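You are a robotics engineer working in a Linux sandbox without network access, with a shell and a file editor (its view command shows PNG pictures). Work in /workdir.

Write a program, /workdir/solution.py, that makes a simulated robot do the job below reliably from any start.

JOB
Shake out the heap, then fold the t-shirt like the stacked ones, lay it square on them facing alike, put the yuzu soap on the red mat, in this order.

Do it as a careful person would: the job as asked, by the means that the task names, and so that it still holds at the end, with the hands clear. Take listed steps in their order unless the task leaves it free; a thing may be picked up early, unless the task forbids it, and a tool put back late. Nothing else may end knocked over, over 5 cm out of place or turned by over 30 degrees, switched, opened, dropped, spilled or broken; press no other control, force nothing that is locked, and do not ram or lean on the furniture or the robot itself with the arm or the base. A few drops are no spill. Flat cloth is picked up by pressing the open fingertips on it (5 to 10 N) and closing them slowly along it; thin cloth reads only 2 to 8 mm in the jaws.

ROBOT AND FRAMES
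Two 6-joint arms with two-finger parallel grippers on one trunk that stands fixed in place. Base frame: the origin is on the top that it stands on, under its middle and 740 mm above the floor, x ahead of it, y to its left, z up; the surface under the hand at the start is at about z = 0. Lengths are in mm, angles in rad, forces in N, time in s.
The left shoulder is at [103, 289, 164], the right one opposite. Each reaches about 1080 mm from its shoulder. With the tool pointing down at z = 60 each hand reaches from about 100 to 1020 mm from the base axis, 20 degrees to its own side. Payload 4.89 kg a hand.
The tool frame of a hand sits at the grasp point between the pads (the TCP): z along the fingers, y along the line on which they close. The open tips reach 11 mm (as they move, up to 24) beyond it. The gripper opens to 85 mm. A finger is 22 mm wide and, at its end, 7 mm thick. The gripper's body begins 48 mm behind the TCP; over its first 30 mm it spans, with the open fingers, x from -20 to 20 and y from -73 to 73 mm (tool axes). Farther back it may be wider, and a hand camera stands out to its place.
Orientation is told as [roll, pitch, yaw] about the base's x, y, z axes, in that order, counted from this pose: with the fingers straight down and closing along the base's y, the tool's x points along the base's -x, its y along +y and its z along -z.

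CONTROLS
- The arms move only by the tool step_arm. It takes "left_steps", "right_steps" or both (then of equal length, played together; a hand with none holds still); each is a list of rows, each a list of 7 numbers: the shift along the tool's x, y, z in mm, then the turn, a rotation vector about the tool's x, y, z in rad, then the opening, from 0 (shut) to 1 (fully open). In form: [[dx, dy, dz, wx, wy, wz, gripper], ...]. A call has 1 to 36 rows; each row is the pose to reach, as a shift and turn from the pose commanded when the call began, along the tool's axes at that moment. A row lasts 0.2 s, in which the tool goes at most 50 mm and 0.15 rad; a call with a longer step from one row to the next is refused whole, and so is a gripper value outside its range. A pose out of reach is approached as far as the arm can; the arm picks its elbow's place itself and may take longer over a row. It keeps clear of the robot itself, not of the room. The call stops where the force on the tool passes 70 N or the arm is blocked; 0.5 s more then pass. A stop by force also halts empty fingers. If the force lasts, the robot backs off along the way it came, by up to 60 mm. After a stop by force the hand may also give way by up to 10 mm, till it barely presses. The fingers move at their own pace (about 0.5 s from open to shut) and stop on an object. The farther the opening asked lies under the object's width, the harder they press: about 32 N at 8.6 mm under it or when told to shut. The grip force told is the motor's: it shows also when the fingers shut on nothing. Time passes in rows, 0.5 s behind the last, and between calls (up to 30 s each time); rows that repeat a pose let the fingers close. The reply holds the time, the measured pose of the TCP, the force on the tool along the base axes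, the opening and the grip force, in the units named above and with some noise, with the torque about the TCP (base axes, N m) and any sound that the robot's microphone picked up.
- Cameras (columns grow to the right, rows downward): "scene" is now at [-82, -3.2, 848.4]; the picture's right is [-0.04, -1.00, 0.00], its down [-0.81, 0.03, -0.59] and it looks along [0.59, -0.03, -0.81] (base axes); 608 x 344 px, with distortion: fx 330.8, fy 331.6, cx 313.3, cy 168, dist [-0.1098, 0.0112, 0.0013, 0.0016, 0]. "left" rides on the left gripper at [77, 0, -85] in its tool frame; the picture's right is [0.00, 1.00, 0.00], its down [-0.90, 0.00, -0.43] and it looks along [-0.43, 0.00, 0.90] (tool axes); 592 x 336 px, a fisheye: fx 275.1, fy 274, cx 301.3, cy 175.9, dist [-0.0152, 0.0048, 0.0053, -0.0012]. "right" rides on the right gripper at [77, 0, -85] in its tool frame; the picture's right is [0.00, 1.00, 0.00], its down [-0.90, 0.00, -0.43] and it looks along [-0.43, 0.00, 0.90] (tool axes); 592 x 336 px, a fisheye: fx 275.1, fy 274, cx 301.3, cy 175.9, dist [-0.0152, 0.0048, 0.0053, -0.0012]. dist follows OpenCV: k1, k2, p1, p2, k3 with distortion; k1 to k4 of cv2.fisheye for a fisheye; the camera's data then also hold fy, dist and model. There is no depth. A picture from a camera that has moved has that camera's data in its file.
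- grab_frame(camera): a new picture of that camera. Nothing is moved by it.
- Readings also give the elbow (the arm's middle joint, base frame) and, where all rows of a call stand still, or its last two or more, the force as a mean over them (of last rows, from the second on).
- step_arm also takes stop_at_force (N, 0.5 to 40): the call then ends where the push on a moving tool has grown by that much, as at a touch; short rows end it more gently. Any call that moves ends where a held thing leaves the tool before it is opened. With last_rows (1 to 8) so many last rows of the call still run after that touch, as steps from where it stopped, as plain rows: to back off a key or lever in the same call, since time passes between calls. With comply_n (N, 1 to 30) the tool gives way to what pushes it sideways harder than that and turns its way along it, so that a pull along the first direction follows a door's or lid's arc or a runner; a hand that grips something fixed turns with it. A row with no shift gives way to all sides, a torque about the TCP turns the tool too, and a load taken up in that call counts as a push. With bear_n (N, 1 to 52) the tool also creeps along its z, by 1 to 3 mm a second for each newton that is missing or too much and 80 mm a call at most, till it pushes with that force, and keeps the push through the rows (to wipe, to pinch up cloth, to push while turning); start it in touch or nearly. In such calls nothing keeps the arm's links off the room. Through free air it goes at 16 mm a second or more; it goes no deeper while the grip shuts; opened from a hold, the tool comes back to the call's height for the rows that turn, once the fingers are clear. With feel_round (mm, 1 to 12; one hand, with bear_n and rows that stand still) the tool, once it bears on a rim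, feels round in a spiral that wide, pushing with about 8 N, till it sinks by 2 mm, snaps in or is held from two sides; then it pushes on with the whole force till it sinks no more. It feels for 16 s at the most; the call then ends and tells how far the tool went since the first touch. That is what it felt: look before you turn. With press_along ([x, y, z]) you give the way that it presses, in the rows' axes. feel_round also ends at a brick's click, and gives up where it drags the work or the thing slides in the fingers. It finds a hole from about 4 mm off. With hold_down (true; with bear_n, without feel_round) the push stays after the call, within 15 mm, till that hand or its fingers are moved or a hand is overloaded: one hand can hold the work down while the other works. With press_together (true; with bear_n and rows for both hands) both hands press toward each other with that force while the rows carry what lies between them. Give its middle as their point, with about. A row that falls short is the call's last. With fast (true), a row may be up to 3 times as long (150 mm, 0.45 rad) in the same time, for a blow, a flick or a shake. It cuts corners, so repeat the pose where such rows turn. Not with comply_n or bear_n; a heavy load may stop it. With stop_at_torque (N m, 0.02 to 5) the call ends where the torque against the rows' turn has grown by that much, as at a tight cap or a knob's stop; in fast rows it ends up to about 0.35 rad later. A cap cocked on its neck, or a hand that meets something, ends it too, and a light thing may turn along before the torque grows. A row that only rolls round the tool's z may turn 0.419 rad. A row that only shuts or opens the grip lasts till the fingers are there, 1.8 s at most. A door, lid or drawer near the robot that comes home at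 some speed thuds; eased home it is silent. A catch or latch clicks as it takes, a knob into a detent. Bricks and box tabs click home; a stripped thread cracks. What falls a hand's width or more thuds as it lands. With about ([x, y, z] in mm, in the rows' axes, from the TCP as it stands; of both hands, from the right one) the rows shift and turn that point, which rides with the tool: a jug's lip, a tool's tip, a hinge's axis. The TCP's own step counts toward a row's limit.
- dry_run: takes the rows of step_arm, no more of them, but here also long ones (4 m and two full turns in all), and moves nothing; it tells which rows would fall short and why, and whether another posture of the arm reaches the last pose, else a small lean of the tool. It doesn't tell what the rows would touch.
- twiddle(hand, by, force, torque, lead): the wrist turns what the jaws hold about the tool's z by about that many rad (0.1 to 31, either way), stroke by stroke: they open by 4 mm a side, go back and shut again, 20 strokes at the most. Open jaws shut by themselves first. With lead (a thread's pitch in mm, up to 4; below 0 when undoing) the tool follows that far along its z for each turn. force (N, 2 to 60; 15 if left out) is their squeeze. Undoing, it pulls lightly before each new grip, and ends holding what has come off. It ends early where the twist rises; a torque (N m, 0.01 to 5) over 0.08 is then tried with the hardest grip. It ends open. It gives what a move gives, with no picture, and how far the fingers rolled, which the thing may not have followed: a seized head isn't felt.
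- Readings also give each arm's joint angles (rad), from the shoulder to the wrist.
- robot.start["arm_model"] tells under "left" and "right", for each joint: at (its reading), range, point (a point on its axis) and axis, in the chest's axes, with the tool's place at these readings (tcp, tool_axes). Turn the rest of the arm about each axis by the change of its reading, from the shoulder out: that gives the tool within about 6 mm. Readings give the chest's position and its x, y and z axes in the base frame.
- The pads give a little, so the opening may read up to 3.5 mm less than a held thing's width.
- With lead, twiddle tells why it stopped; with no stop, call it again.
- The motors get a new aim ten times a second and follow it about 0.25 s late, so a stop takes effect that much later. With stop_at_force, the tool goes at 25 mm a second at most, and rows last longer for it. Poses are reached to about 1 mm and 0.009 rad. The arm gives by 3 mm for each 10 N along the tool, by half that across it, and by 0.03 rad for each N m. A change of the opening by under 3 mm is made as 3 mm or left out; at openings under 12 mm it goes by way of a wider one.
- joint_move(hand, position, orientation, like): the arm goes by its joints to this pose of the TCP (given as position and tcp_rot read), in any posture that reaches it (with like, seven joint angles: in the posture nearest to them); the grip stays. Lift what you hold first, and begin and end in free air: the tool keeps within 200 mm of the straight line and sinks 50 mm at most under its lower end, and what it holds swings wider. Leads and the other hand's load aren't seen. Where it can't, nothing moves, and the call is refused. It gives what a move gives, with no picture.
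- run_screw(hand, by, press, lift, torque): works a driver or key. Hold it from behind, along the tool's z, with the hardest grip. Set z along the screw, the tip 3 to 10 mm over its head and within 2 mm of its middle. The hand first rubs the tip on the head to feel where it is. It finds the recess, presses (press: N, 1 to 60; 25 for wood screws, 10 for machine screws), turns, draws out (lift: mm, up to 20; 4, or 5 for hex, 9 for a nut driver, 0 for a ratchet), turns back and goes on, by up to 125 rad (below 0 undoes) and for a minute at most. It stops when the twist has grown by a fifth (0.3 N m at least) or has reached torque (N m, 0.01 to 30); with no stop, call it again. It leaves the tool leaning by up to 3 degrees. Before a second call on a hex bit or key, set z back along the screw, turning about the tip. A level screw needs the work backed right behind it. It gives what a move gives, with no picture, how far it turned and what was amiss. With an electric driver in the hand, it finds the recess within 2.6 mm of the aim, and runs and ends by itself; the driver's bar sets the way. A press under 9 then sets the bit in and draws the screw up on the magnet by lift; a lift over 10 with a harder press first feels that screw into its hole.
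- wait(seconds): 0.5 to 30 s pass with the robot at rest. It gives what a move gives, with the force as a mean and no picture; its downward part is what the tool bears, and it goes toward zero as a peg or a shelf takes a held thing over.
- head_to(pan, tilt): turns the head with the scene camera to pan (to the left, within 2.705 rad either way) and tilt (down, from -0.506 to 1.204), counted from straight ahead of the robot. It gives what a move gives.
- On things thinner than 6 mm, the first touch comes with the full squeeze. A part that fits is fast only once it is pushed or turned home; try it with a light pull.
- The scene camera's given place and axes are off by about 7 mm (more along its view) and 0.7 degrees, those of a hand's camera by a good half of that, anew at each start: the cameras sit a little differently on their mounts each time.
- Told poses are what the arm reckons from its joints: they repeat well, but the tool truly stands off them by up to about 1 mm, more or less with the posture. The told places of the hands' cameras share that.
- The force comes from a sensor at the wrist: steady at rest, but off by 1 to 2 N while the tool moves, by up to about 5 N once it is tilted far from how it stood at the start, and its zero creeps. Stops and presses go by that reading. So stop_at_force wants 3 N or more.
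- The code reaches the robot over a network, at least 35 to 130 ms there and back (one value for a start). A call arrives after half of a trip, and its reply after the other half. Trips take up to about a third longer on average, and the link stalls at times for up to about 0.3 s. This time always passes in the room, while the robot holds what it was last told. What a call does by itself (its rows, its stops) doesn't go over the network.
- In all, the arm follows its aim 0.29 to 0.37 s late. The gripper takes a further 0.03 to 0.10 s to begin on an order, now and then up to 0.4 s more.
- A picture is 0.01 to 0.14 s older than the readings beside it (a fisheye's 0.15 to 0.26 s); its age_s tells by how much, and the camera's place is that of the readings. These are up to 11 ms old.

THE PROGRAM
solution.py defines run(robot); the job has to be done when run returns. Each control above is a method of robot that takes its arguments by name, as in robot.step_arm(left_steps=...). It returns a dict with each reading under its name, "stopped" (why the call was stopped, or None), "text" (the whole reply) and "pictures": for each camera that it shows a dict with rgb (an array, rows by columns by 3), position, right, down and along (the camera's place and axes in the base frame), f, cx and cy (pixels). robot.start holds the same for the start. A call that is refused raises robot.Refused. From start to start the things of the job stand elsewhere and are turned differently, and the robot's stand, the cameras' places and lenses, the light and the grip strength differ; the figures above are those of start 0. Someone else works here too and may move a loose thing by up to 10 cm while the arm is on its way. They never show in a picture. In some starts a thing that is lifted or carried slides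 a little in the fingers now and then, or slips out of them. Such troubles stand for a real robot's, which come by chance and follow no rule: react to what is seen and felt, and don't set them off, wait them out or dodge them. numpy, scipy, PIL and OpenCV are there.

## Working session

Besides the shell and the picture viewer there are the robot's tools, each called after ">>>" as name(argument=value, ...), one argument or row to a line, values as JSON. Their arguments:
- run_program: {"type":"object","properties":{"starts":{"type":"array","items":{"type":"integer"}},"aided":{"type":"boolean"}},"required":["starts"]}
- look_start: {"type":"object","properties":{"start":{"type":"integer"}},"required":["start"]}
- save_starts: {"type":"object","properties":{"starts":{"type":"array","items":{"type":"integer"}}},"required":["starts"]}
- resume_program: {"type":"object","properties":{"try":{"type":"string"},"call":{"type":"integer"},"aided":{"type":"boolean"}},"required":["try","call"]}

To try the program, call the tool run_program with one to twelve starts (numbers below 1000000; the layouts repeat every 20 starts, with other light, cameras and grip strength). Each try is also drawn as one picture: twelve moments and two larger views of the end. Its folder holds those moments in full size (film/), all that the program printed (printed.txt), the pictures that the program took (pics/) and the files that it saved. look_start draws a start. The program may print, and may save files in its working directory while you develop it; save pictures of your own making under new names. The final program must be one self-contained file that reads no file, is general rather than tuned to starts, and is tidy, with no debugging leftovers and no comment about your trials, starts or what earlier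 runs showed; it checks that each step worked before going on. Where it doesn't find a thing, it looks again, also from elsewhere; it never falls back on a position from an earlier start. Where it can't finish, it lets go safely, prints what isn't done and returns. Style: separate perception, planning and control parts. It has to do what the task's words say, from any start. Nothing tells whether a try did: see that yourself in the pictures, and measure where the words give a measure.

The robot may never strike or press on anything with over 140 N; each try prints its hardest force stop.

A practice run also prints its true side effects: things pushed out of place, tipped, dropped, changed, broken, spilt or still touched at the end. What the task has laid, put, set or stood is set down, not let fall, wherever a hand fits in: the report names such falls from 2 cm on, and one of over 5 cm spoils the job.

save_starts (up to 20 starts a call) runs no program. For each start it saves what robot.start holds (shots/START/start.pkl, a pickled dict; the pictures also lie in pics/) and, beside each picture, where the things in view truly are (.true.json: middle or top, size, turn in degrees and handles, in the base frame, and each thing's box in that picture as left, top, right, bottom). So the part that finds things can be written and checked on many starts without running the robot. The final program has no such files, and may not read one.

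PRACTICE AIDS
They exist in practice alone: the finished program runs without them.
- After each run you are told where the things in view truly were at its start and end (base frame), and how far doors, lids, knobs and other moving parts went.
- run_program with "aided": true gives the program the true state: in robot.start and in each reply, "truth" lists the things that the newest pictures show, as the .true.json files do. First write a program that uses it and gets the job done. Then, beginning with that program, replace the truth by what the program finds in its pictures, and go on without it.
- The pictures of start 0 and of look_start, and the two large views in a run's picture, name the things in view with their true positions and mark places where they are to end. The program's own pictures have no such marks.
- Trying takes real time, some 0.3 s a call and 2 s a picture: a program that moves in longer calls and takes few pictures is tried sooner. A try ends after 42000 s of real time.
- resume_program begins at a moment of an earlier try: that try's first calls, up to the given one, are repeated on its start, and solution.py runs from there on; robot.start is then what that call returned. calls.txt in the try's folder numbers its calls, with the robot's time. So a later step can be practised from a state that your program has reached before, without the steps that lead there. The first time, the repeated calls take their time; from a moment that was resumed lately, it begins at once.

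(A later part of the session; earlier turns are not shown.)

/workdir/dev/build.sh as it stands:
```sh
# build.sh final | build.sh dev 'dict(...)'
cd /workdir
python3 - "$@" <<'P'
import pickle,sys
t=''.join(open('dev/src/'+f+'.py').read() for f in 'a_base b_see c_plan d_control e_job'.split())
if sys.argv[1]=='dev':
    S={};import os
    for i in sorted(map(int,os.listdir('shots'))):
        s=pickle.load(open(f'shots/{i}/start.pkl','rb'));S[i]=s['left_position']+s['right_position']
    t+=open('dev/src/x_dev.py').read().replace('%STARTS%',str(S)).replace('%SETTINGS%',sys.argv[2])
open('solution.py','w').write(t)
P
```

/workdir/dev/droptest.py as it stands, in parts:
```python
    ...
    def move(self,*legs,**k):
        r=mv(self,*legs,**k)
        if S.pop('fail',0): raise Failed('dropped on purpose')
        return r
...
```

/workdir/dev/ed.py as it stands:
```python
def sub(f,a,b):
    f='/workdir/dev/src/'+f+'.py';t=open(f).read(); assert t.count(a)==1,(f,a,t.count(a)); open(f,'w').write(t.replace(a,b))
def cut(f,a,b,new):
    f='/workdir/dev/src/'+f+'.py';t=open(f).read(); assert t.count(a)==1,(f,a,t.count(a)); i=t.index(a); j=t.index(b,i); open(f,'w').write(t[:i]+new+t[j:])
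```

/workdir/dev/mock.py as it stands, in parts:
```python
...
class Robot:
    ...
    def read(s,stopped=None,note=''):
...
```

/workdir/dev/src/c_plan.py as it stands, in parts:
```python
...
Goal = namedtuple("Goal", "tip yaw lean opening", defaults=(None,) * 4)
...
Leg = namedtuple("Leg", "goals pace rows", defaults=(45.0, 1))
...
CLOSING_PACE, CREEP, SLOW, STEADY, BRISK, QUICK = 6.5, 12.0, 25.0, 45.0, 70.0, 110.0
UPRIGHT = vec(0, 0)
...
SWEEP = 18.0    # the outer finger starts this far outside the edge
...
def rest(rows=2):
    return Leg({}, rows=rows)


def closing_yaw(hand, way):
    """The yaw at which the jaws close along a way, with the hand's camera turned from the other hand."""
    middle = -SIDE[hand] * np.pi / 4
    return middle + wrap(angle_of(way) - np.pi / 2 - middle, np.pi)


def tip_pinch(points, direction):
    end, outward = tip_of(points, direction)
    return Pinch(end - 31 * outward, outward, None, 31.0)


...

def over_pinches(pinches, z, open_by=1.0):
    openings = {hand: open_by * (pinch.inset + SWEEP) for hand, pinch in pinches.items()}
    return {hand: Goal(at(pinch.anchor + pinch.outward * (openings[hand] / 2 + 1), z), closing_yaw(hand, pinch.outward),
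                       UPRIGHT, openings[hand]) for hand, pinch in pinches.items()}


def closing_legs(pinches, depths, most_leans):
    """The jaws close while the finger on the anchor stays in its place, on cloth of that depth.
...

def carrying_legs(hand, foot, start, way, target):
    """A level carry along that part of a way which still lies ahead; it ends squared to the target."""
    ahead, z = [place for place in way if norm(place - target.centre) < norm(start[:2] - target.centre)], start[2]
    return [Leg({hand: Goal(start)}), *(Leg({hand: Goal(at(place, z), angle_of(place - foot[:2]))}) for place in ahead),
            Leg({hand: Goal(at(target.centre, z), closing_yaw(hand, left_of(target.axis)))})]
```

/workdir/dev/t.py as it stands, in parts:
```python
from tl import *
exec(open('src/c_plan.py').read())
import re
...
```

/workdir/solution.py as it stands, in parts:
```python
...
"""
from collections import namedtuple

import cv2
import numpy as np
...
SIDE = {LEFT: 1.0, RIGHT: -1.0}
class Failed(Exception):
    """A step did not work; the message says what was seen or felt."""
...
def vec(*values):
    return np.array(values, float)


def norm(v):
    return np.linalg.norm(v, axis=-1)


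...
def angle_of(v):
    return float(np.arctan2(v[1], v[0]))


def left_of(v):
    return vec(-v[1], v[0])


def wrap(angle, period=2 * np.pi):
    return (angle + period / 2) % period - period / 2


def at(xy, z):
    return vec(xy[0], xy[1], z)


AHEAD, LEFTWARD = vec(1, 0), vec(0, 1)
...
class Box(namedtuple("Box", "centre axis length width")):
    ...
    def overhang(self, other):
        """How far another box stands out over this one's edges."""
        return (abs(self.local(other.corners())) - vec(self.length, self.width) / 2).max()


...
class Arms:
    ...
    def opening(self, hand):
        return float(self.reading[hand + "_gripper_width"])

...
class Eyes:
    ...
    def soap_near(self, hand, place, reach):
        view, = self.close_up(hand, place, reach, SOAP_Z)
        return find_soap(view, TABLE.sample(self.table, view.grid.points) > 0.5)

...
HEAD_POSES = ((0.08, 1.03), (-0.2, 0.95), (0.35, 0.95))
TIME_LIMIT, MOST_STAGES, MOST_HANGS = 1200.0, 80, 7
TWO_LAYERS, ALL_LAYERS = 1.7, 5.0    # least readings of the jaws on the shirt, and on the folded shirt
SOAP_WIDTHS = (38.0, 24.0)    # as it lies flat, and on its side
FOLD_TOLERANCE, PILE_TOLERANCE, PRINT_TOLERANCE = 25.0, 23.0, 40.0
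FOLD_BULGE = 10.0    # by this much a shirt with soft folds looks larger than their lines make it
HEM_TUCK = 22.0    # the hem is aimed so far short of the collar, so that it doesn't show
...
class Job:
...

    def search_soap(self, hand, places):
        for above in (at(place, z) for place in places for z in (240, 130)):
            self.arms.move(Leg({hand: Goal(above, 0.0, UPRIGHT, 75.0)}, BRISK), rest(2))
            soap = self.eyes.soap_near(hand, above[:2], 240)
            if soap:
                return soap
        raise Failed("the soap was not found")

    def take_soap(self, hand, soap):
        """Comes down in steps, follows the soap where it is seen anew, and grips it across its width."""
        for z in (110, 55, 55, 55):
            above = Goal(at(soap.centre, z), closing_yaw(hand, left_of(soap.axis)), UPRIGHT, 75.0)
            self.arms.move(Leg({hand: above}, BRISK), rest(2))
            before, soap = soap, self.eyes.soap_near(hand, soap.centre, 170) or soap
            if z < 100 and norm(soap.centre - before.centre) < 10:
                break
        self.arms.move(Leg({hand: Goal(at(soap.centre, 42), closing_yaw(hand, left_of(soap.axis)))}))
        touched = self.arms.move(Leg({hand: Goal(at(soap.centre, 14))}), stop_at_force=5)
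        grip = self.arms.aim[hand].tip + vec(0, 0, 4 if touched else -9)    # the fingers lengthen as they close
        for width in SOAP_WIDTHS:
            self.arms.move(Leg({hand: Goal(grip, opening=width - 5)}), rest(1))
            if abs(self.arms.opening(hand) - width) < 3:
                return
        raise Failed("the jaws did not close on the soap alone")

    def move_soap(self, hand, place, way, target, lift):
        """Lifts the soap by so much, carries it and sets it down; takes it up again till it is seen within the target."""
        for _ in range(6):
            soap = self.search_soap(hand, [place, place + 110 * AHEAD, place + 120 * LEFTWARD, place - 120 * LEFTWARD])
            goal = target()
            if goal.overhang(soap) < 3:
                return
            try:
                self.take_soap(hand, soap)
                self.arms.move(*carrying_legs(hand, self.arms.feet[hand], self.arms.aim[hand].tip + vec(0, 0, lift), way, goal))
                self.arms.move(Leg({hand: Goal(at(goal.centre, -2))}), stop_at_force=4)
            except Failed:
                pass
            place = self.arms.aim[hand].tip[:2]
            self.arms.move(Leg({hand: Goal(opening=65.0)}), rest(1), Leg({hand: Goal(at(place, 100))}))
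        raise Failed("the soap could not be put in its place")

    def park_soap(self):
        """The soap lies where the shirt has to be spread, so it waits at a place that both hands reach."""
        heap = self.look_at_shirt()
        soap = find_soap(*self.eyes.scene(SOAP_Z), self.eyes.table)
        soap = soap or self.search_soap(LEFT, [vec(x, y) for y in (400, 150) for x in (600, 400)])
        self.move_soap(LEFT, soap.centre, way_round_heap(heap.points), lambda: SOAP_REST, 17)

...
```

>>> run_program(
  starts=[0,1,2,4,9,13,14,17],
  aided=true,
)

```text
start 0: the program ran to its end; ended at 223 s after 186 calls; force stops 0; side effects: none; picture: runs/023_start0/film.png
truly, at the start (base frame, mm): blue t-shirt middle [463.0, 106.0, 37.0], its own corners (two of the hem, then the upper outer ends) [[469.0, 179.0, 3.0], [484.0, 94.0, 20.0], [361.0, 94.0, 1.0], [541.0, 158.0, 1.0]], the middle of its top edge [412.0, 15.0, 3.0], 16% lying open; yuzu soap middle [684.0, 380.0, 12.0], turned -116.0 degrees; red mat top [531.0, -524.0, 6.0], turned -71.0 degrees
truly, at the end (base frame, mm): blue t-shirt middle [463.0, 106.0, 37.0], its own corners (two of the hem, then the upper outer ends) [[469.0, 179.0, 3.0], [484.0, 94.0, 20.0], [361.0, 94.0, 1.0], [541.0, 158.0, 1.0]], the middle of its top edge [412.0, 15.0, 3.0], 16% lying open; yuzu soap middle [314.0, -556.0, 24.0], turned 133.0 degrees; red mat top [496.0, -551.0, 6.0], turned -72.0 degrees; folded blue t-shirt middle [432.0, -382.0, 36.0], turned -71.0 degrees; black guest tray middle [457.0, -434.0, 10.0], turned -72.0 degrees; folded blue t-shirt middle [446.0, -382.0, 15.0], turned -73.0 degrees
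drop 0.87; ok in 34
drop 1.69; ok in 34
drop 2.63; Not done: shake out, fold and stack the t-shirt; put the soap on the mat. Reason: the soap could not be put in its place.

start 1: the program ran to its end; ended at 232 s after 190 calls; force stops 0; side effects: none; picture: runs/023_start1/film.png
truly, at the start (base frame, mm): blue t-shirt middle [423.0, 113.0, 35.0], its own corners (two of the hem, then the upper outer ends) [[361.0, 92.0, 1.0], [415.0, 136.0, 1.0], [527.0, 96.0, 2.0], [444.0, 73.0, 1.0]], the middle of its top edge [437.0, 91.0, 77.0], 17% lying open; yuzu soap middle [659.0, 415.0, 12.0], turned -69.0 degrees; red mat top [458.0, -517.0, 6.0], turned -85.0 degrees; folded blue t-shirt middle [434.0, -338.0, 36.0], turned -83.0 degrees; folded blue t-shirt middle [448.0, -338.0, 15.0], turned -86.0 degrees; black guest tray middle [446.0, -394.0, 10.0], turned -85.0 degrees
truly, at the end (base frame, mm): blue t-shirt middle [423.0, 112.0, 34.0], its own corners (two of the hem, then the upper outer ends) [[361.0, 92.0, 1.0], [415.0, 136.0, 1.0], [528.0, 96.0, 2.0], [444.0, 73.0, 1.0]], the middle of its top edge [436.0, 85.0, 73.0], 17% lying open; yuzu soap middle [456.0, -516.0, 19.0], turned -175.0 degrees; red mat top [458.0, -517.0, 6.0], turned -85.0 degrees; black guest tray middle [446.0, -394.0, 10.0], turned -85.0 degrees; folded blue t-shirt middle [434.0, -338.0, 36.0], turned -83.0 degrees; folded blue t-shirt middle [448.0, -338.0, 15.0], turned -86.0 degrees
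drop 0.8; ok in 34
drop 2.67; ok in 41
drop 2.1; ok in 31

start 2: the program ran to its end; ended at 222 s after 172 calls; force stops 0; side effects: none; picture: runs/023_start2/film.png
truly, at the start (base frame, mm): blue t-shirt middle [440.0, 164.0, 37.0], its own corners (two of the hem, then the upper outer ends) [[442.0, 237.0, 3.0], [462.0, 152.0, 20.0], [340.0, 145.0, 1.0], [516.0, 220.0, 1.0]], the middle of its top edge [395.0, 70.0, 3.0], 16% lying open; yuzu soap middle [656.0, 444.0, 12.0], turned -86.0 degrees; red mat top [416.0, -522.0, 6.0], turned -108.0 degrees; folded blue t-shirt middle [465.0, -348.0, 36.0], turned -107.0 degrees; folded blue t-shirt middle [472.0, -358.0, 15.0], turned -109.0 degrees
truly, at the end (base frame, mm): blue t-shirt middle [440.0, 164.0, 37.0], its own corners (two of the hem, then the upper outer ends) [[442.0, 237.0, 3.0], [462.0, 152.0, 20.0], [340.0, 145.0, 1.0], [516.0, 220.0, 1.0]], the middle of its top edge [395.0, 70.0, 3.0], 16% lying open; yuzu soap middle [415.0, -522.0, 19.0], turned 162.0 degrees; red mat top [416.0, -522.0, 6.0], turned -108.0 degrees; black guest tray middle [454.0, -405.0, 10.0], turned -108.0 degrees; folded blue t-shirt middle [465.0, -349.0, 36.0], turned -107.0 degrees; folded blue t-shirt middle [472.0, -359.0, 15.0], turned -110.0 degrees
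drop 2.32; ok in 34
drop 1.4; ok in 35
drop 1.56; ok in 34

start 4: the program ran to its end; ended at 226 s after 182 calls; force stops 0; side effects: none; picture: runs/023_start4/film.png
truly, at the start (base frame, mm): blue t-shirt middle [479.0, 107.0, 37.0], its own corners (two of the hem, then the upper outer ends) [[490.0, 180.0, 3.0], [499.0, 93.0, 20.0], [377.0, 102.0, 1.0], [561.0, 154.0, 1.0]], the middle of its top edge [423.0, 20.0, 3.0], 16% lying open; yuzu soap middle [659.0, 296.0, 12.0], turned -72.0 degrees; red mat top [426.0, -498.0, 6.0], turned -112.0 degrees; folded blue t-shirt middle [486.0, -328.0, 36.0], turned -110.0 degrees; folded blue t-shirt middle [492.0, -342.0, 15.0], turned -113.0 degrees
truly, at the end (base frame, mm): blue t-shirt middle [479.0, 107.0, 37.0], its own corners (two of the hem, then the upper outer ends) [[490.0, 180.0, 3.0], [499.0, 93.0, 20.0], [377.0, 102.0, 1.0], [561.0, 154.0, 1.0]], the middle of its top edge [423.0, 20.0, 3.0], 16% lying open; yuzu soap middle [415.0, -487.0, 19.0], turned 158.0 degrees; red mat top [417.0, -491.0, 6.0], turned -112.0 degrees; black guest tray middle [464.0, -378.0, 10.0], turned -112.0 degrees; folded blue t-shirt middle [478.0, -320.0, 36.0], turned -110.0 degrees; folded blue t-shirt middle [484.0, -334.0, 15.0], turned -113.0 degrees
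drop 1.91; ok in 34
drop 2.6; ok in 33
drop 1.44; ok in 32

start 9: the program ran to its end; ended at 224 s after 174 calls; force stops 0; side effects: none; picture: runs/023_start9/film.png
truly, at the start (base frame, mm): blue t-shirt middle [439.0, 120.0, 37.0], its own corners (two of the hem, then the upper outer ends) [[432.0, 47.0, 3.0], [418.0, 133.0, 20.0], [540.0, 131.0, 1.0], [360.0, 69.0, 1.0]], the middle of its top edge [491.0, 211.0, 3.0], 17% lying open; yuzu soap middle [579.0, 464.0, 12.0], turned -81.0 degrees; red mat top [427.0, -553.0, 6.0], turned -105.0 degrees
truly, at the end (base frame, mm): blue t-shirt middle [439.0, 120.0, 37.0], its own corners (two of the hem, then the upper outer ends) [[432.0, 47.0, 3.0], [418.0, 133.0, 20.0], [540.0, 131.0, 1.0], [360.0, 69.0, 1.0]], the middle of its top edge [491.0, 211.0, 3.0], 17% lying open; yuzu soap middle [417.0, -545.0, 19.0], turned 166.0 degrees; red mat top [419.0, -543.0, 6.0], turned -105.0 degrees; black guest tray middle [450.0, -424.0, 10.0], turned -105.0 degrees; folded blue t-shirt middle [457.0, -368.0, 36.0], turned -103.0 degrees; folded blue t-shirt middle [464.0, -382.0, 15.0], turned -106.0 degrees
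drop 2.16; ok in 36
drop 1.38; ok in 34
drop 1.73; ok in 36

start 13: the program ran to its end; ended at 244 s after 199 calls; force stops 0; side effects: none; picture: runs/023_start13/film.png
truly, at the start (base frame, mm): blue t-shirt middle [414.0, 176.0, 37.0], its own corners (two of the hem, then the upper outer ends) [[415.0, 250.0, 3.0], [437.0, 166.0, 20.0], [315.0, 156.0, 1.0], [488.0, 235.0, 1.0]], the middle of its top edge [372.0, 81.0, 3.0], 16% lying open; yuzu soap middle [529.0, 387.0, 12.0], turned -66.0 degrees; red mat top [456.0, -441.0, 6.0], turned -93.0 degrees; folded blue t-shirt middle [459.0, -261.0, 36.0], turned -92.0 degrees; folded blue t-shirt middle [469.0, -274.0, 15.0], turned -95.0 degrees; black guest tray middle [463.0, -319.0, 10.0], turned -93.0 degrees
truly, at the end (base frame, mm): blue t-shirt middle [414.0, 176.0, 37.0], its own corners (two of the hem, then the upper outer ends) [[415.0, 250.0, 3.0], [437.0, 166.0, 20.0], [315.0, 156.0, 1.0], [488.0, 235.0, 1.0]], the middle of its top edge [372.0, 81.0, 3.0], 16% lying open; yuzu soap middle [456.0, -443.0, 19.0], turned 178.0 degrees; red mat top [456.0, -441.0, 6.0], turned -93.0 degrees; black guest tray middle [463.0, -319.0, 10.0], turned -93.0 degrees; folded blue t-shirt middle [459.0, -261.0, 36.0], turned -92.0 degrees; folded blue t-shirt middle [469.0, -274.0, 15.0], turned -95.0 degrees
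drop 2.47; ok in 33
drop 1.55; ok in 48
drop 1.16; ok in 48

start 14: the program ran to its end; ended at 72 s after 57 calls; force stops 0; side effects: yuzu soap was let fall 2 cm into its place; picture: runs/023_start14/film.png
truly, at the start (base frame, mm): blue t-shirt middle [446.0, 82.0, 35.0], its own corners (two of the hem, then the upper outer ends) [[508.0, 100.0, 1.0], [452.0, 59.0, 1.0], [343.0, 106.0, 2.0], [426.0, 124.0, 1.0]], the middle of its top edge [433.0, 105.0, 77.0], 17% lying open; yuzu soap middle [564.0, 404.0, 12.0], turned -82.0 degrees; red mat top [314.0, -619.0, 6.0], turned -115.0 degrees
truly, at the end (base frame, mm): blue t-shirt middle [446.0, 82.0, 35.0], its own corners (two of the hem, then the upper outer ends) [[508.0, 100.0, 1.0], [452.0, 59.0, 1.0], [343.0, 106.0, 2.0], [426.0, 124.0, 1.0]], the middle of its top edge [433.0, 105.0, 77.0], 17% lying open; yuzu soap middle [163.0, -507.0, 22.0], turned 133.0 degrees; red mat top [314.0, -619.0, 6.0], turned -115.0 degrees; folded blue t-shirt middle [385.0, -454.0, 36.0], turned -114.0 degrees; black guest tray middle [367.0, -508.0, 10.0], turned -115.0 degrees; folded blue t-shirt middle [390.0, -465.0, 15.0], turned -117.0 degrees
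drop 2.51; Not done: shake out, fold and stack the t-shirt; put the soap on the mat. Reason: a hand did not get where it was sent.

start 17: the program ran to its end; ended at 220 s after 170 calls; force stops 0; side effects: none; picture: runs/023_start17/film.png
truly, at the start (base frame, mm): blue t-shirt middle [428.0, 148.0, 37.0], its own corners (two of the hem, then the upper outer ends) [[426.0, 74.0, 3.0], [406.0, 159.0, 20.0], [528.0, 166.0, 1.0], [353.0, 91.0, 1.0]], the middle of its top edge [473.0, 242.0, 3.0], 17% lying open; yuzu soap middle [688.0, 464.0, 12.0], turned -124.0 degrees; red mat top [525.0, -473.0, 6.0], turned -71.0 degrees; folded blue t-shirt middle [461.0, -305.0, 36.0], turned -70.0 degrees; folded blue t-shirt middle [474.0, -302.0, 15.0], turned -73.0 degrees
truly, at the end (base frame, mm): blue t-shirt middle [428.0, 148.0, 37.0], its own corners (two of the hem, then the upper outer ends) [[426.0, 74.0, 3.0], [406.0, 159.0, 20.0], [528.0, 166.0, 1.0], [353.0, 91.0, 1.0]], the middle of its top edge [473.0, 242.0, 3.0], 17% lying open; yuzu soap middle [525.0, -477.0, 19.0], turned -162.0 degrees; red mat top [525.0, -473.0, 6.0], turned -71.0 degrees; black guest tray middle [486.0, -357.0, 10.0], turned -71.0 degrees; folded blue t-shirt middle [461.0, -305.0, 36.0], turned -70.0 degrees; folded blue t-shirt middle [475.0, -302.0, 15.0], turned -73.0 degrees
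drop 1.54; ok in 35
drop 2.55; ok in 34
drop 1.35; ok in 33
```

```bash
cd /workdir/runs; for s in 0 14; do echo == $s; n=$(grep -n "dropped on purpose" 023_start$s/log.txt | tail -1 | cut -d: -f1); tail -n +$((n-1)) 023_start$s/log.txt | sed -E 's/l:\[[^r]*r:/r:/; s/fold.put_soap_on_mat.//; s/real=[0-9]+//' | cut -c1-230 | head -42; done; grep -c "FAILED" 023*/log.txt; grep -h FAILED 023*/log.txt | cut -d' ' -f3- | cut -c1-80 | sort | uniq -c
```

```text
== 0
  t=159.0  move_soap r:[ 472. -535.   64.] F[-0. -0.  0.] w50.4 g0 
FAILED move_soap dropped on purpose
  t=160.6  move_soap r:[ 471. -535.  119.] F[ 0.  0. -0.] w65.2 g0 
  t=162.1  move_soap.search_soap r:[ 470. -535.  256.] F[-0. -0. -0.] w75.2 g0 
PIC d044_move_soap.search_soap_right
= find_soap ([ 354.37 -556.17] [ 0.89 -0.46] 66.88 49.73)
PIC d045_move_soap.mat_right
= find_mat ([ 531.22 -525.34] [0.94 0.33] 122.64 92.52)
  t=164.0  move_soap.take_soap r:[ 354. -557.  124.] F[0. 0. 0.] w75.2 g0 
PIC d046_move_soap.take_soap_right
= find_soap ([ 361.82 -558.77] [ 0.89 -0.45] 75.13 47.63)
  t=165.4  move_soap.take_soap r:[ 362. -559.   69.] F[-0.  0.  0.] w75.2 g0 
PIC d047_move_soap.take_soap_right
= find_soap ([ 365.41 -559.4 ] [ 0.88 -0.47] 80.38 47.56)
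  t=166.4  move_soap.take_soap r:[ 365. -559.   57.] F[-0.  0.  0.] w75.2 g0 
  t=168.2  move_soap.take_soap r:[ 365. -560.   28.] F[1. 0. 0.] w75.2 g0 
  t=169.6  move_soap.take_soap r:[ 366. -559.   29.] F[1. 2. 3.] w43.6 g28 
  t=170.7  move_soap.take_soap r:[ 366. -559.   29.] F[1. 2. 3.] w43.6 g27 
FAILED move_soap.take_soap the jaws did not close on the soap alone
  t=172.5  move_soap r:[ 365. -559.  117.] F[ 0. -0.  0.] w64.8 g0 
  t=174.2  move_soap.search_soap r:[ 365. -559.  254.] F[-0.  0.  0.] w75.6 g0 
PIC d048_move_soap.search_soap_right
= find_soap ([ 346.36 -557.75] [ 0.89 -0.45] 67.75 47.63)
PIC d049_move_soap.mat_right
= find_mat ([ 522.17 -532.44] [0.95 0.32] 123.80 92.50)
  t=176.1  move_soap.take_soap r:[ 347. -558.  124.] F[ 0. -0.  0.] w75.6 g0 
PIC d050_move_soap.take_soap_right
= find_soap ([ 350.81 -560.35] [ 0.89 -0.45] 73.79 47.63)
  t=177.5  move_soap.take_soap r:[ 350. -560.   69.] F[ 0. -0.  0.] w75.6 g0 
PIC d051_move_soap.take_soap_right
= find_soap ([ 354.9 -561.9] [ 0.88 -0.47] 81.09 47.47)
  t=178.5  move_soap.take_soap r:[ 356. -562.   56.] F[-0. -0.  0.] w75.6 g0 
  t=180.4  move_soap.take_soap r:[ 355. -562.   28.] F[ 0. -0.  1.] w75.6 g0 
  t=181.7  move_soap.take_soap r:[ 356. -562.   29.] F[2. 2. 2.] w43.2 g28 
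  t=182.8  move_soap.take_soap r:[ 356. -562.   29.] F[3. 0. 0.] w43.2 g28 
FAILED move_soap.take_soap the jaws did not close on the soap alone
  t=184.7  move_soap r:[ 355. -562.  117.] F[ 0.  0. -0.] w64.8 g0 
  t=186.5  move_soap.search_soap r:[ 356. -562.  254.] F[ 0. -0. -0.] w75.6 g0 
PIC d052_move_soap.search_soap_right
= find_soap ([ 337.16 -558.62] [ 0.87 -0.5 ] 67.54 47.63)
PIC d053_move_soap.mat_right
= find_mat ([ 514.47 -539.09] [0.95 0.32] 123.80 92.50)
== 14
  t=46.6  move_soap r:[ 247. -570.   63.] F[ 0.  0. -0.] w50.0 g0 
FAILED move_soap dropped on purpose
  t=48.1  move_soap r:[ 247. -570.  118.] F[ 0.  0. -1.] w65.3 g0 
  t=49.7  move_soap.search_soap r:[ 246. -569.  255.] F[-0.  0. -1.] w75.1 g0 
PIC d015_move_soap.search_soap_right
= find_soap ([ 164.23 -504.83] [ 0.71 -0.71] 68.94 45.61)
PIC d016_move_soap.mat_right
= find_mat None
  t=51.8  move_soap.take_soap r:[ 169. -509.  129.] F[ 1.  2. -1.] w75.1 g0 
PIC d017_move_soap.take_soap_right
= find_soap ([ 162.88 -509.11] [ 0.69 -0.72] 66.47 43.91)
  t=56.1  move_soap.take_soap r:[ 168. -514.   84.] F[ 0.  1. -1.] w75.1 g0 
PIC d018_move_soap.take_soap_right
= find_soap ([ 164.68 -499.04] [ 0.81 -0.58] 71.67 60.68)
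  t=57.7  move_soap.take_soap r:[ 165. -514.   82.] F[-0.  2. -1.] w75.1 g0  right hand out of reach, approached as far as the arm can: row 4 (row 4: the arm would meet the robot's body; short by 1.0 mm and 0.07 rad)
PIC d019_move_soap.take_soap_right
= find_soap ([ 168.35 -493.75] [0.58 0.82] 75.98 73.53)
  t=58.9  move_soap.take_soap r:[ 165. -514.   82.] F[-1.  1. -1.] w75.1 g0  right hand out of reach, approached as far as the arm can: row 2 (row 2: the arm would meet the robot's body; short by 0.0 mm and 0.14 rad)
  t=59.8  move_soap.take_soap r:[ 165. -514.   82.] F[-0.  1. -1.] w75.1 g0  right hand out of reach, approached as far as the arm can: row 1 (row 1: the arm would meet the robot's body; short by 8.0 mm and 0.122 rad)
FAILED move_soap.take_soap a hand did not get where it was sent
  t=61.6  move_soap r:[ 163. -518.  135.] F[ 0.  1. -1.] w65.3 g0 
  t=63.9  move_soap.search_soap r:[ 167. -511.  262.] F[ 2.  2. -2.] w76.0 g0 
PIC d020_move_soap.search_soap_right
= find_soap ([ 163.8  -506.65] [ 0.71 -0.71] 67.88 45.61)
PIC d021_move_soap.mat_right
= find_mat None
  t=66.4  move_soap.take_soap r:[ 162. -516.  203.] F[-0.  1. -0.] w76.0 g0  right hand out of reach, approached as far as the arm can: row 8 (row 8: the arm would meet the robot's body; short by 13.0 mm and 0.175 rad)
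FAILED move_soap.take_soap a hand did not get where it was sent
  t=68.4  move_soap r:[ 164. -517.  132.] F[ 1.  1. -1.] w65.3 g0 
  t=69.9  move_soap.search_soap r:[ 161. -519.  165.] F[-0.  2. -2.] w68.0 g0  right hand out of reach, approached as far as the arm can: row 4 (row 4: the arm would meet the robot's body; short by 10.0 mm and 0.087 rad)
FAILED move_soap.search_soap a hand did not get where it was sent
  t=71.6  withdraw r:[ 163. -520.  285.] F[ 2.  2. -2.] w60.0 g0 
PIC d022_+end_scene 0.17 [[508.0, 100.0, 1.0], [452.0, 59.0, 1.0], [343.0, 106.0, 2.0], [426.0, 124.0, 1.0]] [433.0, 105.0, 77.0]
PIC d023_+end_right
TRUTH {'blue t-shirt': {'name': 'blue t-shirt', 'centre': [446.0, 82.0, 35.0], 'corners': [[459.0, 178.0, 32.0], [322.0, 80.0, 5.0], [402.0, -28.0, 3.0], [537.0, 123.0, 60.0]], 'top_z': 103.0, 'own_corners': [[508.0, 100.0, 1.0], 
023_start0/log.txt:9
023_start1/log.txt:4
023_start13/log.txt:5
023_start14/log.txt:5
023_start17/log.txt:3
023_start2/log.txt:3
023_start4/log.txt:4
023_start9/log.txt:3
      3 a hand did not get where it was sent
     22 dropped on purpose
      1 stopped in row 12 (right hand): the held thing left the tool; the commanded pose
      1 stopped in row 27 (left hand): the held thing left the tool; the commanded pose 
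      1 stopped in row 3 (right hand): the held thing left the tool; the commanded pose 
      1 stopped in row 4 (right hand): the held thing left the tool; the commanded pose 
      1 stopped in row 8 (right hand): the held thing left the tool; the commanded pose 
      5 the jaws did not close on the soap alone
      1 the soap could not be put in its place
```

```bash
cd /workdir/dev; python3 - <<'E'
from ed import *
sub('a_base','from collections import namedtuple\n','from collections import namedtuple\nfrom contextlib import suppress\n')
cut('c_plan','def closing_yaw','def tip_pinch','''def closing_yaw(way, wish):
    """Of the two yaws at which the jaws close along a way, that nearer to a wish."""
    return wish + wrap(angle_of(way) - np.pi / 2 - wish, np.pi)


''')
sub('c_plan','''def over_pinches(pinches, z, open_by=1.0):
    openings = {hand: open_by * (pinch.inset + SWEEP) for hand, pinch in pinches.items()}
    return {hand: Goal(at(pinch.anchor + pinch.outward * (openings[hand] / 2 + 1), z), closing_yaw(hand, pinch.outward),
                       UPRIGHT, openings[hand]) for hand, pinch in pinches.items()}
''','''def over_pinches(pinches, z, open_by=1.0):
    """Each hand with one finger over its anchor and its camera turned from the other hand."""
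    openings = {hand: open_by * (pinch.inset + SWEEP) for hand, pinch in pinches.items()}
    return {hand: Goal(at(pinch.anchor + pinch.outward * (openings[hand] / 2 + 1), z),
                       closing_yaw(pinch.outward, -SIDE[hand] * np.pi / 4), UPRIGHT, openings[hand])
            for hand, pinch in pinches.items()}
''')
t=open('src/c_plan.py').read();i=t.index('def carrying_legs')
open('src/c_plan.py','w').write(t[:i]+'''def over_place(place, foot, z, across=None, opening=None):
    """A hand that faces away from its arm's foot, so that it can lean when near it, with its jaws across a box if given."""
    away = angle_of(place - foot[:2])
    return Goal(at(place, z), closing_yaw(left_of(across.axis), away) if across else away, UPRIGHT, opening)


def carrying_legs(hand, foot, start, way, target):
    """A level carry along that part of a way which still lies ahead; it ends squared to the target."""
    ahead = [over_place(place, foot, start[2]) for place in way if norm(place - target.centre) < norm(start[:2] - target.centre)]
    return [Leg({hand: goal}) for goal in (Goal(start), *ahead, over_place(target.centre, foot, start[2], target))]


''')
cut('e_job','    def search_soap','    def park_soap','''    def search_soap(self, hand, places):
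        for place in places:
            for z in (240, 130):
                with suppress(Failed):
                    self.arms.move(Leg({hand: over_place(place, self.arms.feet[hand], z, opening=75.0)}, BRISK), rest(2))
                soap = self.eyes.soap_near(hand, place, 240)
                if soap:
                    return soap
        raise Failed("the soap was not found")

    def take_soap(self, hand, soap, grip_z):
        """Comes down in steps, follows the soap where it is seen anew, and tells whether the jaws closed on it alone."""
        def over_soap(z):
            return {hand: over_place(soap.centre, self.arms.feet[hand], z, soap, 75.0)}

        for z in (110, 55, 55, 55):
            self.arms.move(Leg(over_soap(z), BRISK), rest(2))
            before, soap = soap, self.eyes.soap_near(hand, soap.centre, 170) or soap
            if z < 100 and norm(soap.centre - before.centre) < 10:
                break
        self.arms.move(Leg(over_soap(42)))
        touched = self.arms.move(Leg(over_soap(grip_z + 9)), stop_at_force=5)    # the fingers lengthen as they close
        grip = self.arms.aim[hand].tip + vec(0, 0, 4 if touched else -9)
        for width in SOAP_WIDTHS:
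            self.arms.move(Leg({hand: Goal(grip, opening=width - 5)}), rest(1))
            if abs(self.arms.opening(hand) - width) < 3:
                return True
        return False

    def move_soap(self, hand, place, way, target, lift):
        """Lifts the soap by so much, carries it and sets it down; takes it up again till it is seen within the target."""
        misses = 0
        for _ in range(MOST_SOAP_TRIES):
            soap = self.search_soap(hand, [place, place + 110 * AHEAD, place + 120 * LEFTWARD, place - 120 * LEFTWARD])
            goal = target()
            if goal.overhang(soap) < 3:
                return
            with suppress(Failed):
                if self.take_soap(hand, soap, SOAP_GRIP_HEIGHTS[misses % 2]):
                    start = self.arms.aim[hand].tip + vec(0, 0, lift)
                    self.arms.move(*carrying_legs(hand, self.arms.feet[hand], start, way, goal))
                    self.arms.move(Leg({hand: Goal(at(goal.centre, -2))}), stop_at_force=4)
                else:
                    misses += 1
            place = self.arms.aim[hand].tip[:2]
            self.arms.move(Leg({hand: Goal(opening=65.0)}), rest(1), Leg({hand: Goal(at(place, 100))}))
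        raise Failed("the soap could not be put in its place")

''')
sub('e_job','''SOAP_WIDTHS = (38.0, 24.0)    # as it lies flat, and on its side
''','''SOAP_WIDTHS = (38.0, 24.0)    # as it lies flat, and on its side
SOAP_GRIP_HEIGHTS = (5.0, 22.0)    # down at the table, and clear of the tray's rim
''')
sub('e_job','TIME_LIMIT, MOST_STAGES, MOST_HANGS = 1200.0, 80, 7','TIME_LIMIT, MOST_STAGES, MOST_HANGS, MOST_SOAP_TRIES = 1200.0, 80, 7, 8')
E
sed -i 's/us=rng.permutation.*/us=[rng.uniform(.8,.9),rng.uniform(.7,.85),rng.uniform(.55,.75),rng.uniform(.85,.97)]/' droptest.py
sh build.sh dev 'dict()'; cat droptest.py >> ../solution.py; python3 -m pyflakes ../solution.py 2>/dev/null | head; grep -n closing_yaw src/*
```

```text
src/c_plan.py:30:def closing_yaw(way, wish):
src/c_plan.py:109:                       closing_yaw(pinch.outward, -SIDE[hand] * np.pi / 4), UPRIGHT, openings[hand])
src/c_plan.py:240:    return Goal(at(place, z), closing_yaw(left_of(across.axis), away) if across else away, UPRIGHT, opening)
```

>>> run_program(
  starts=[0,20,4,9,14,34,19,3],
  aided=true,
)

```text
start 0: the program ran to its end; ended at 131 s after 124 calls; force stops 0; side effects: none; picture: runs/024_start0/film.png
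truly, at the start (base frame, mm): blue t-shirt middle [463.0, 106.0, 37.0], its own corners (two of the hem, then the upper outer ends) [[469.0, 179.0, 3.0], [484.0, 94.0, 20.0], [361.0, 94.0, 1.0], [541.0, 158.0, 1.0]], the middle of its top edge [412.0, 15.0, 3.0], 16% lying open; yuzu soap middle [684.0, 380.0, 12.0], turned -116.0 degrees; red mat top [531.0, -524.0, 6.0], turned -71.0 degrees
truly, at the end (base frame, mm): blue t-shirt middle [463.0, 106.0, 37.0], its own corners (two of the hem, then the upper outer ends) [[469.0, 179.0, 3.0], [484.0, 94.0, 20.0], [361.0, 94.0, 1.0], [541.0, 158.0, 1.0]], the middle of its top edge [412.0, 15.0, 3.0], 16% lying open; yuzu soap middle [319.0, -556.0, 24.0], turned -43.0 degrees; red mat top [505.0, -554.0, 6.0], turned -70.0 degrees; folded blue t-shirt middle [435.0, -388.0, 36.0], turned -68.0 degrees; black guest tray middle [462.0, -439.0, 10.0], turned -70.0 degrees; folded blue t-shirt middle [448.0, -389.0, 15.0], turned -71.0 degrees
drop 2.63; Not done: shake out, fold and stack the t-shirt; put the soap on the mat. Reason: the soap could not be put in its place.

start 20: the program ran to its end; ended at 287 s after 238 calls; force stops 1, the hardest at 70 N; side effects: none; picture: runs/024_start20/film.png
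truly, at the start (base frame, mm): blue t-shirt middle [463.0, 106.0, 37.0], its own corners (two of the hem, then the upper outer ends) [[469.0, 179.0, 3.0], [484.0, 94.0, 20.0], [361.0, 94.0, 1.0], [541.0, 158.0, 1.0]], the middle of its top edge [412.0, 15.0, 3.0], 16% lying open; yuzu soap middle [684.0, 380.0, 12.0], turned -116.0 degrees; red mat top [531.0, -524.0, 6.0], turned -71.0 degrees; folded blue t-shirt middle [465.0, -356.0, 36.0], turned -70.0 degrees; folded blue t-shirt middle [478.0, -357.0, 15.0], turned -72.0 degrees
truly, at the end (base frame, mm): blue t-shirt middle [463.0, 106.0, 37.0], its own corners (two of the hem, then the upper outer ends) [[469.0, 179.0, 3.0], [484.0, 94.0, 20.0], [361.0, 94.0, 1.0], [541.0, 158.0, 1.0]], the middle of its top edge [412.0, 15.0, 3.0], 16% lying open; yuzu soap middle [529.0, -525.0, 19.0], turned 20.0 degrees; red mat top [531.0, -524.0, 6.0], turned -71.0 degrees; black guest tray middle [491.0, -408.0, 10.0], turned -71.0 degrees; folded blue t-shirt middle [465.0, -356.0, 36.0], turned -69.0 degrees; folded blue t-shirt middle [478.0, -357.0, 15.0], turned -72.0 degrees
drop 2.62; ok in 34
drop 2.23; ok in 55
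drop 1.75; ok in 32
drop 2.74; ok in 33

start 4: the program ran to its end; ended at 264 s after 212 calls; force stops 0; side effects: none; picture: runs/024_start4/film.png
truly, at the start (base frame, mm): blue t-shirt middle [479.0, 107.0, 37.0], its own corners (two of the hem, then the upper outer ends) [[490.0, 180.0, 3.0], [499.0, 93.0, 20.0], [377.0, 102.0, 1.0], [561.0, 154.0, 1.0]], the middle of its top edge [423.0, 20.0, 3.0], 16% lying open; yuzu soap middle [659.0, 296.0, 12.0], turned -72.0 degrees; red mat top [426.0, -498.0, 6.0], turned -112.0 degrees; folded blue t-shirt middle [486.0, -328.0, 36.0], turned -110.0 degrees; folded blue t-shirt middle [492.0, -342.0, 15.0], turned -113.0 degrees
truly, at the end (base frame, mm): blue t-shirt middle [479.0, 107.0, 37.0], its own corners (two of the hem, then the upper outer ends) [[490.0, 180.0, 3.0], [499.0, 93.0, 20.0], [377.0, 102.0, 1.0], [561.0, 154.0, 1.0]], the middle of its top edge [423.0, 20.0, 3.0], 16% lying open; yuzu soap middle [423.0, -489.0, 19.0], turned 158.0 degrees; red mat top [424.0, -491.0, 6.0], turned -113.0 degrees; black guest tray middle [471.0, -378.0, 10.0], turned -113.0 degrees; folded blue t-shirt middle [486.0, -322.0, 36.0], turned -111.0 degrees; folded blue t-shirt middle [492.0, -335.0, 15.0], turned -114.0 degrees
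drop 2.41; ok in 33
drop 2.34; ok in 31
drop 2.24; ok in 34
drop 2.83; ok in 36

start 9: the program ran to its end; ended at 267 s after 214 calls; force stops 0; side effects: none; picture: runs/024_start9/film.png
truly, at the start (base frame, mm): blue t-shirt middle [439.0, 120.0, 37.0], its own corners (two of the hem, then the upper outer ends) [[432.0, 47.0, 3.0], [418.0, 133.0, 20.0], [540.0, 131.0, 1.0], [360.0, 69.0, 1.0]], the middle of its top edge [491.0, 211.0, 3.0], 17% lying open; yuzu soap middle [579.0, 464.0, 12.0], turned -81.0 degrees; red mat top [427.0, -553.0, 6.0], turned -105.0 degrees
truly, at the end (base frame, mm): blue t-shirt middle [439.0, 120.0, 37.0], its own corners (two of the hem, then the upper outer ends) [[432.0, 47.0, 3.0], [418.0, 133.0, 20.0], [540.0, 131.0, 1.0], [360.0, 69.0, 1.0]], the middle of its top edge [491.0, 211.0, 3.0], 17% lying open; yuzu soap middle [426.0, -553.0, 19.0], turned 166.0 degrees; red mat top [427.0, -553.0, 6.0], turned -105.0 degrees; black guest tray middle [458.0, -434.0, 10.0], turned -105.0 degrees; folded blue t-shirt middle [466.0, -377.0, 36.0], turned -103.0 degrees; folded blue t-shirt middle [473.0, -393.0, 15.0], turned -106.0 degrees
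drop 2.61; ok in 35
drop 2.24; ok in 34
drop 1.76; ok in 33
drop 2.62; ok in 31

start 14: the program ran to its end; ended at 278 s after 234 calls; force stops 0; side effects: nightwear soap tipped; nightwear tray was pushed out of place; picture: runs/024_start14/film.png
truly, at the start (base frame, mm): blue t-shirt middle [446.0, 82.0, 35.0], its own corners (two of the hem, then the upper outer ends) [[508.0, 100.0, 1.0], [452.0, 59.0, 1.0], [343.0, 106.0, 2.0], [426.0, 124.0, 1.0]], the middle of its top edge [433.0, 105.0, 77.0], 17% lying open; yuzu soap middle [564.0, 404.0, 12.0], turned -82.0 degrees; red mat top [314.0, -619.0, 6.0], turned -115.0 degrees
truly, at the end (base frame, mm): blue t-shirt middle [446.0, 82.0, 35.0], its own corners (two of the hem, then the upper outer ends) [[508.0, 100.0, 1.0], [452.0, 59.0, 1.0], [343.0, 106.0, 2.0], [426.0, 124.0, 1.0]], the middle of its top edge [433.0, 105.0, 77.0], 17% lying open; yuzu soap middle [267.0, -521.0, 26.0], turned 142.0 degrees; red mat top [269.0, -526.0, 6.0], turned -128.0 degrees; black guest tray middle [346.0, -430.0, 10.0], turned -128.0 degrees; folded blue t-shirt middle [392.0, -382.0, 15.0], turned -138.0 degrees; folded blue t-shirt middle [420.0, -361.0, 36.0], turned -164.0 degrees
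drop 2.53; ok in 32
drop 2.53; ok in 34
drop 2.0; ok in 32
drop 2.77; ok in 34

start 34: the program ran to its end; ended at 99 s after 82 calls; force stops 0; side effects: none; picture: runs/024_start34/film.png
truly, at the start (base frame, mm): blue t-shirt middle [446.0, 82.0, 35.0], its own corners (two of the hem, then the upper outer ends) [[508.0, 100.0, 1.0], [452.0, 59.0, 1.0], [343.0, 106.0, 2.0], [426.0, 124.0, 1.0]], the middle of its top edge [433.0, 105.0, 77.0], 17% lying open; yuzu soap middle [564.0, 404.0, 12.0], turned -82.0 degrees; folded blue t-shirt middle [385.0, -454.0, 36.0], turned -114.0 degrees; folded blue t-shirt middle [390.0, -465.0, 15.0], turned -117.0 degrees
truly, at the end (base frame, mm): blue t-shirt middle [446.0, 82.0, 35.0], its own corners (two of the hem, then the upper outer ends) [[508.0, 100.0, 1.0], [452.0, 59.0, 1.0], [343.0, 106.0, 2.0], [426.0, 124.0, 1.0]], the middle of its top edge [433.0, 105.0, 77.0], 17% lying open; yuzu soap middle [186.0, -204.0, 12.0], turned -121.0 degrees; red mat top [314.0, -619.0, 6.0], turned -115.0 degrees; folded blue t-shirt middle [385.0, -454.0, 36.0], turned -114.0 degrees; folded blue t-shirt middle [390.0, -466.0, 15.0], turned -117.0 degrees; black guest tray middle [367.0, -508.0, 10.0], turned -115.0 degrees
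drop 2.47; ok in 33
drop 2.41; Not done: shake out, fold and stack the t-shirt; put the soap on the mat. Reason: dropped on purpose.

start 19: the program ran to its end; ended at 124 s after 124 calls; force stops 0; side effects: nightwear soap tipped; picture: runs/024_start19/film.png
truly, at the start (base frame, mm): blue t-shirt middle [410.0, 113.0, 35.0], its own corners (two of the hem, then the upper outer ends) [[351.0, 88.0, 1.0], [400.0, 135.0, 1.0], [516.0, 103.0, 2.0], [435.0, 74.0, 1.0]], the middle of its top edge [426.0, 92.0, 77.0], 17% lying open; yuzu soap middle [620.0, 321.0, 12.0], turned -113.0 degrees; red mat top [536.0, -522.0, 6.0], turned -67.0 degrees; folded blue t-shirt middle [458.0, -359.0, 36.0], turned -66.0 degrees; folded blue t-shirt middle [471.0, -360.0, 15.0], turned -68.0 degrees; black guest tray middle [487.0, -409.0, 10.0], turned -67.0 degrees
truly, at the end (base frame, mm): blue t-shirt middle [410.0, 113.0, 35.0], its own corners (two of the hem, then the upper outer ends) [[351.0, 88.0, 1.0], [400.0, 135.0, 1.0], [516.0, 103.0, 2.0], [435.0, 74.0, 1.0]], the middle of its top edge [426.0, 92.0, 76.0], 17% lying open; yuzu soap middle [334.0, -595.0, 19.0], turned -61.0 degrees; red mat top [511.0, -543.0, 6.0], turned -69.0 degrees; folded blue t-shirt middle [441.0, -377.0, 36.0], turned -68.0 degrees; black guest tray middle [468.0, -428.0, 10.0], turned -69.0 degrees; folded blue t-shirt middle [454.0, -376.0, 15.0], turned -71.0 degrees
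drop 2.67; Not done: shake out, fold and stack the t-shirt; put the soap on the mat. Reason: the soap could not be put in its place.

start 3: the program ran to its end; ended at 274 s after 214 calls; force stops 0; side effects: none; picture: runs/024_start3/film.png
truly, at the start (base frame, mm): blue t-shirt middle [429.0, 141.0, 35.0], its own corners (two of the hem, then the upper outer ends) [[370.0, 113.0, 1.0], [419.0, 162.0, 1.0], [535.0, 134.0, 2.0], [455.0, 102.0, 1.0]], the middle of its top edge [445.0, 120.0, 77.0], 17% lying open; yuzu soap middle [532.0, 392.0, 12.0], turned -115.0 degrees; red mat top [516.0, -540.0, 6.0], turned -86.0 degrees; folded blue t-shirt middle [496.0, -361.0, 36.0], turned -85.0 degrees; folded blue t-shirt middle [508.0, -366.0, 15.0], turned -87.0 degrees; black guest tray middle [507.0, -417.0, 10.0], turned -86.0 degrees
truly, at the end (base frame, mm): blue t-shirt middle [429.0, 140.0, 35.0], its own corners (two of the hem, then the upper outer ends) [[370.0, 113.0, 1.0], [419.0, 162.0, 1.0], [535.0, 134.0, 2.0], [455.0, 102.0, 1.0]], the middle of its top edge [446.0, 117.0, 75.0], 17% lying open; yuzu soap middle [518.0, -538.0, 19.0], turned 5.0 degrees; red mat top [516.0, -540.0, 6.0], turned -86.0 degrees; black guest tray middle [507.0, -417.0, 10.0], turned -86.0 degrees; folded blue t-shirt middle [496.0, -361.0, 36.0], turned -85.0 degrees; folded blue t-shirt middle [508.0, -366.0, 15.0], turned -87.0 degrees
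drop 2.62; ok in 34
drop 2.2; ok in 33
drop 2.21; ok in 32
drop 2.76; ok in 38
```

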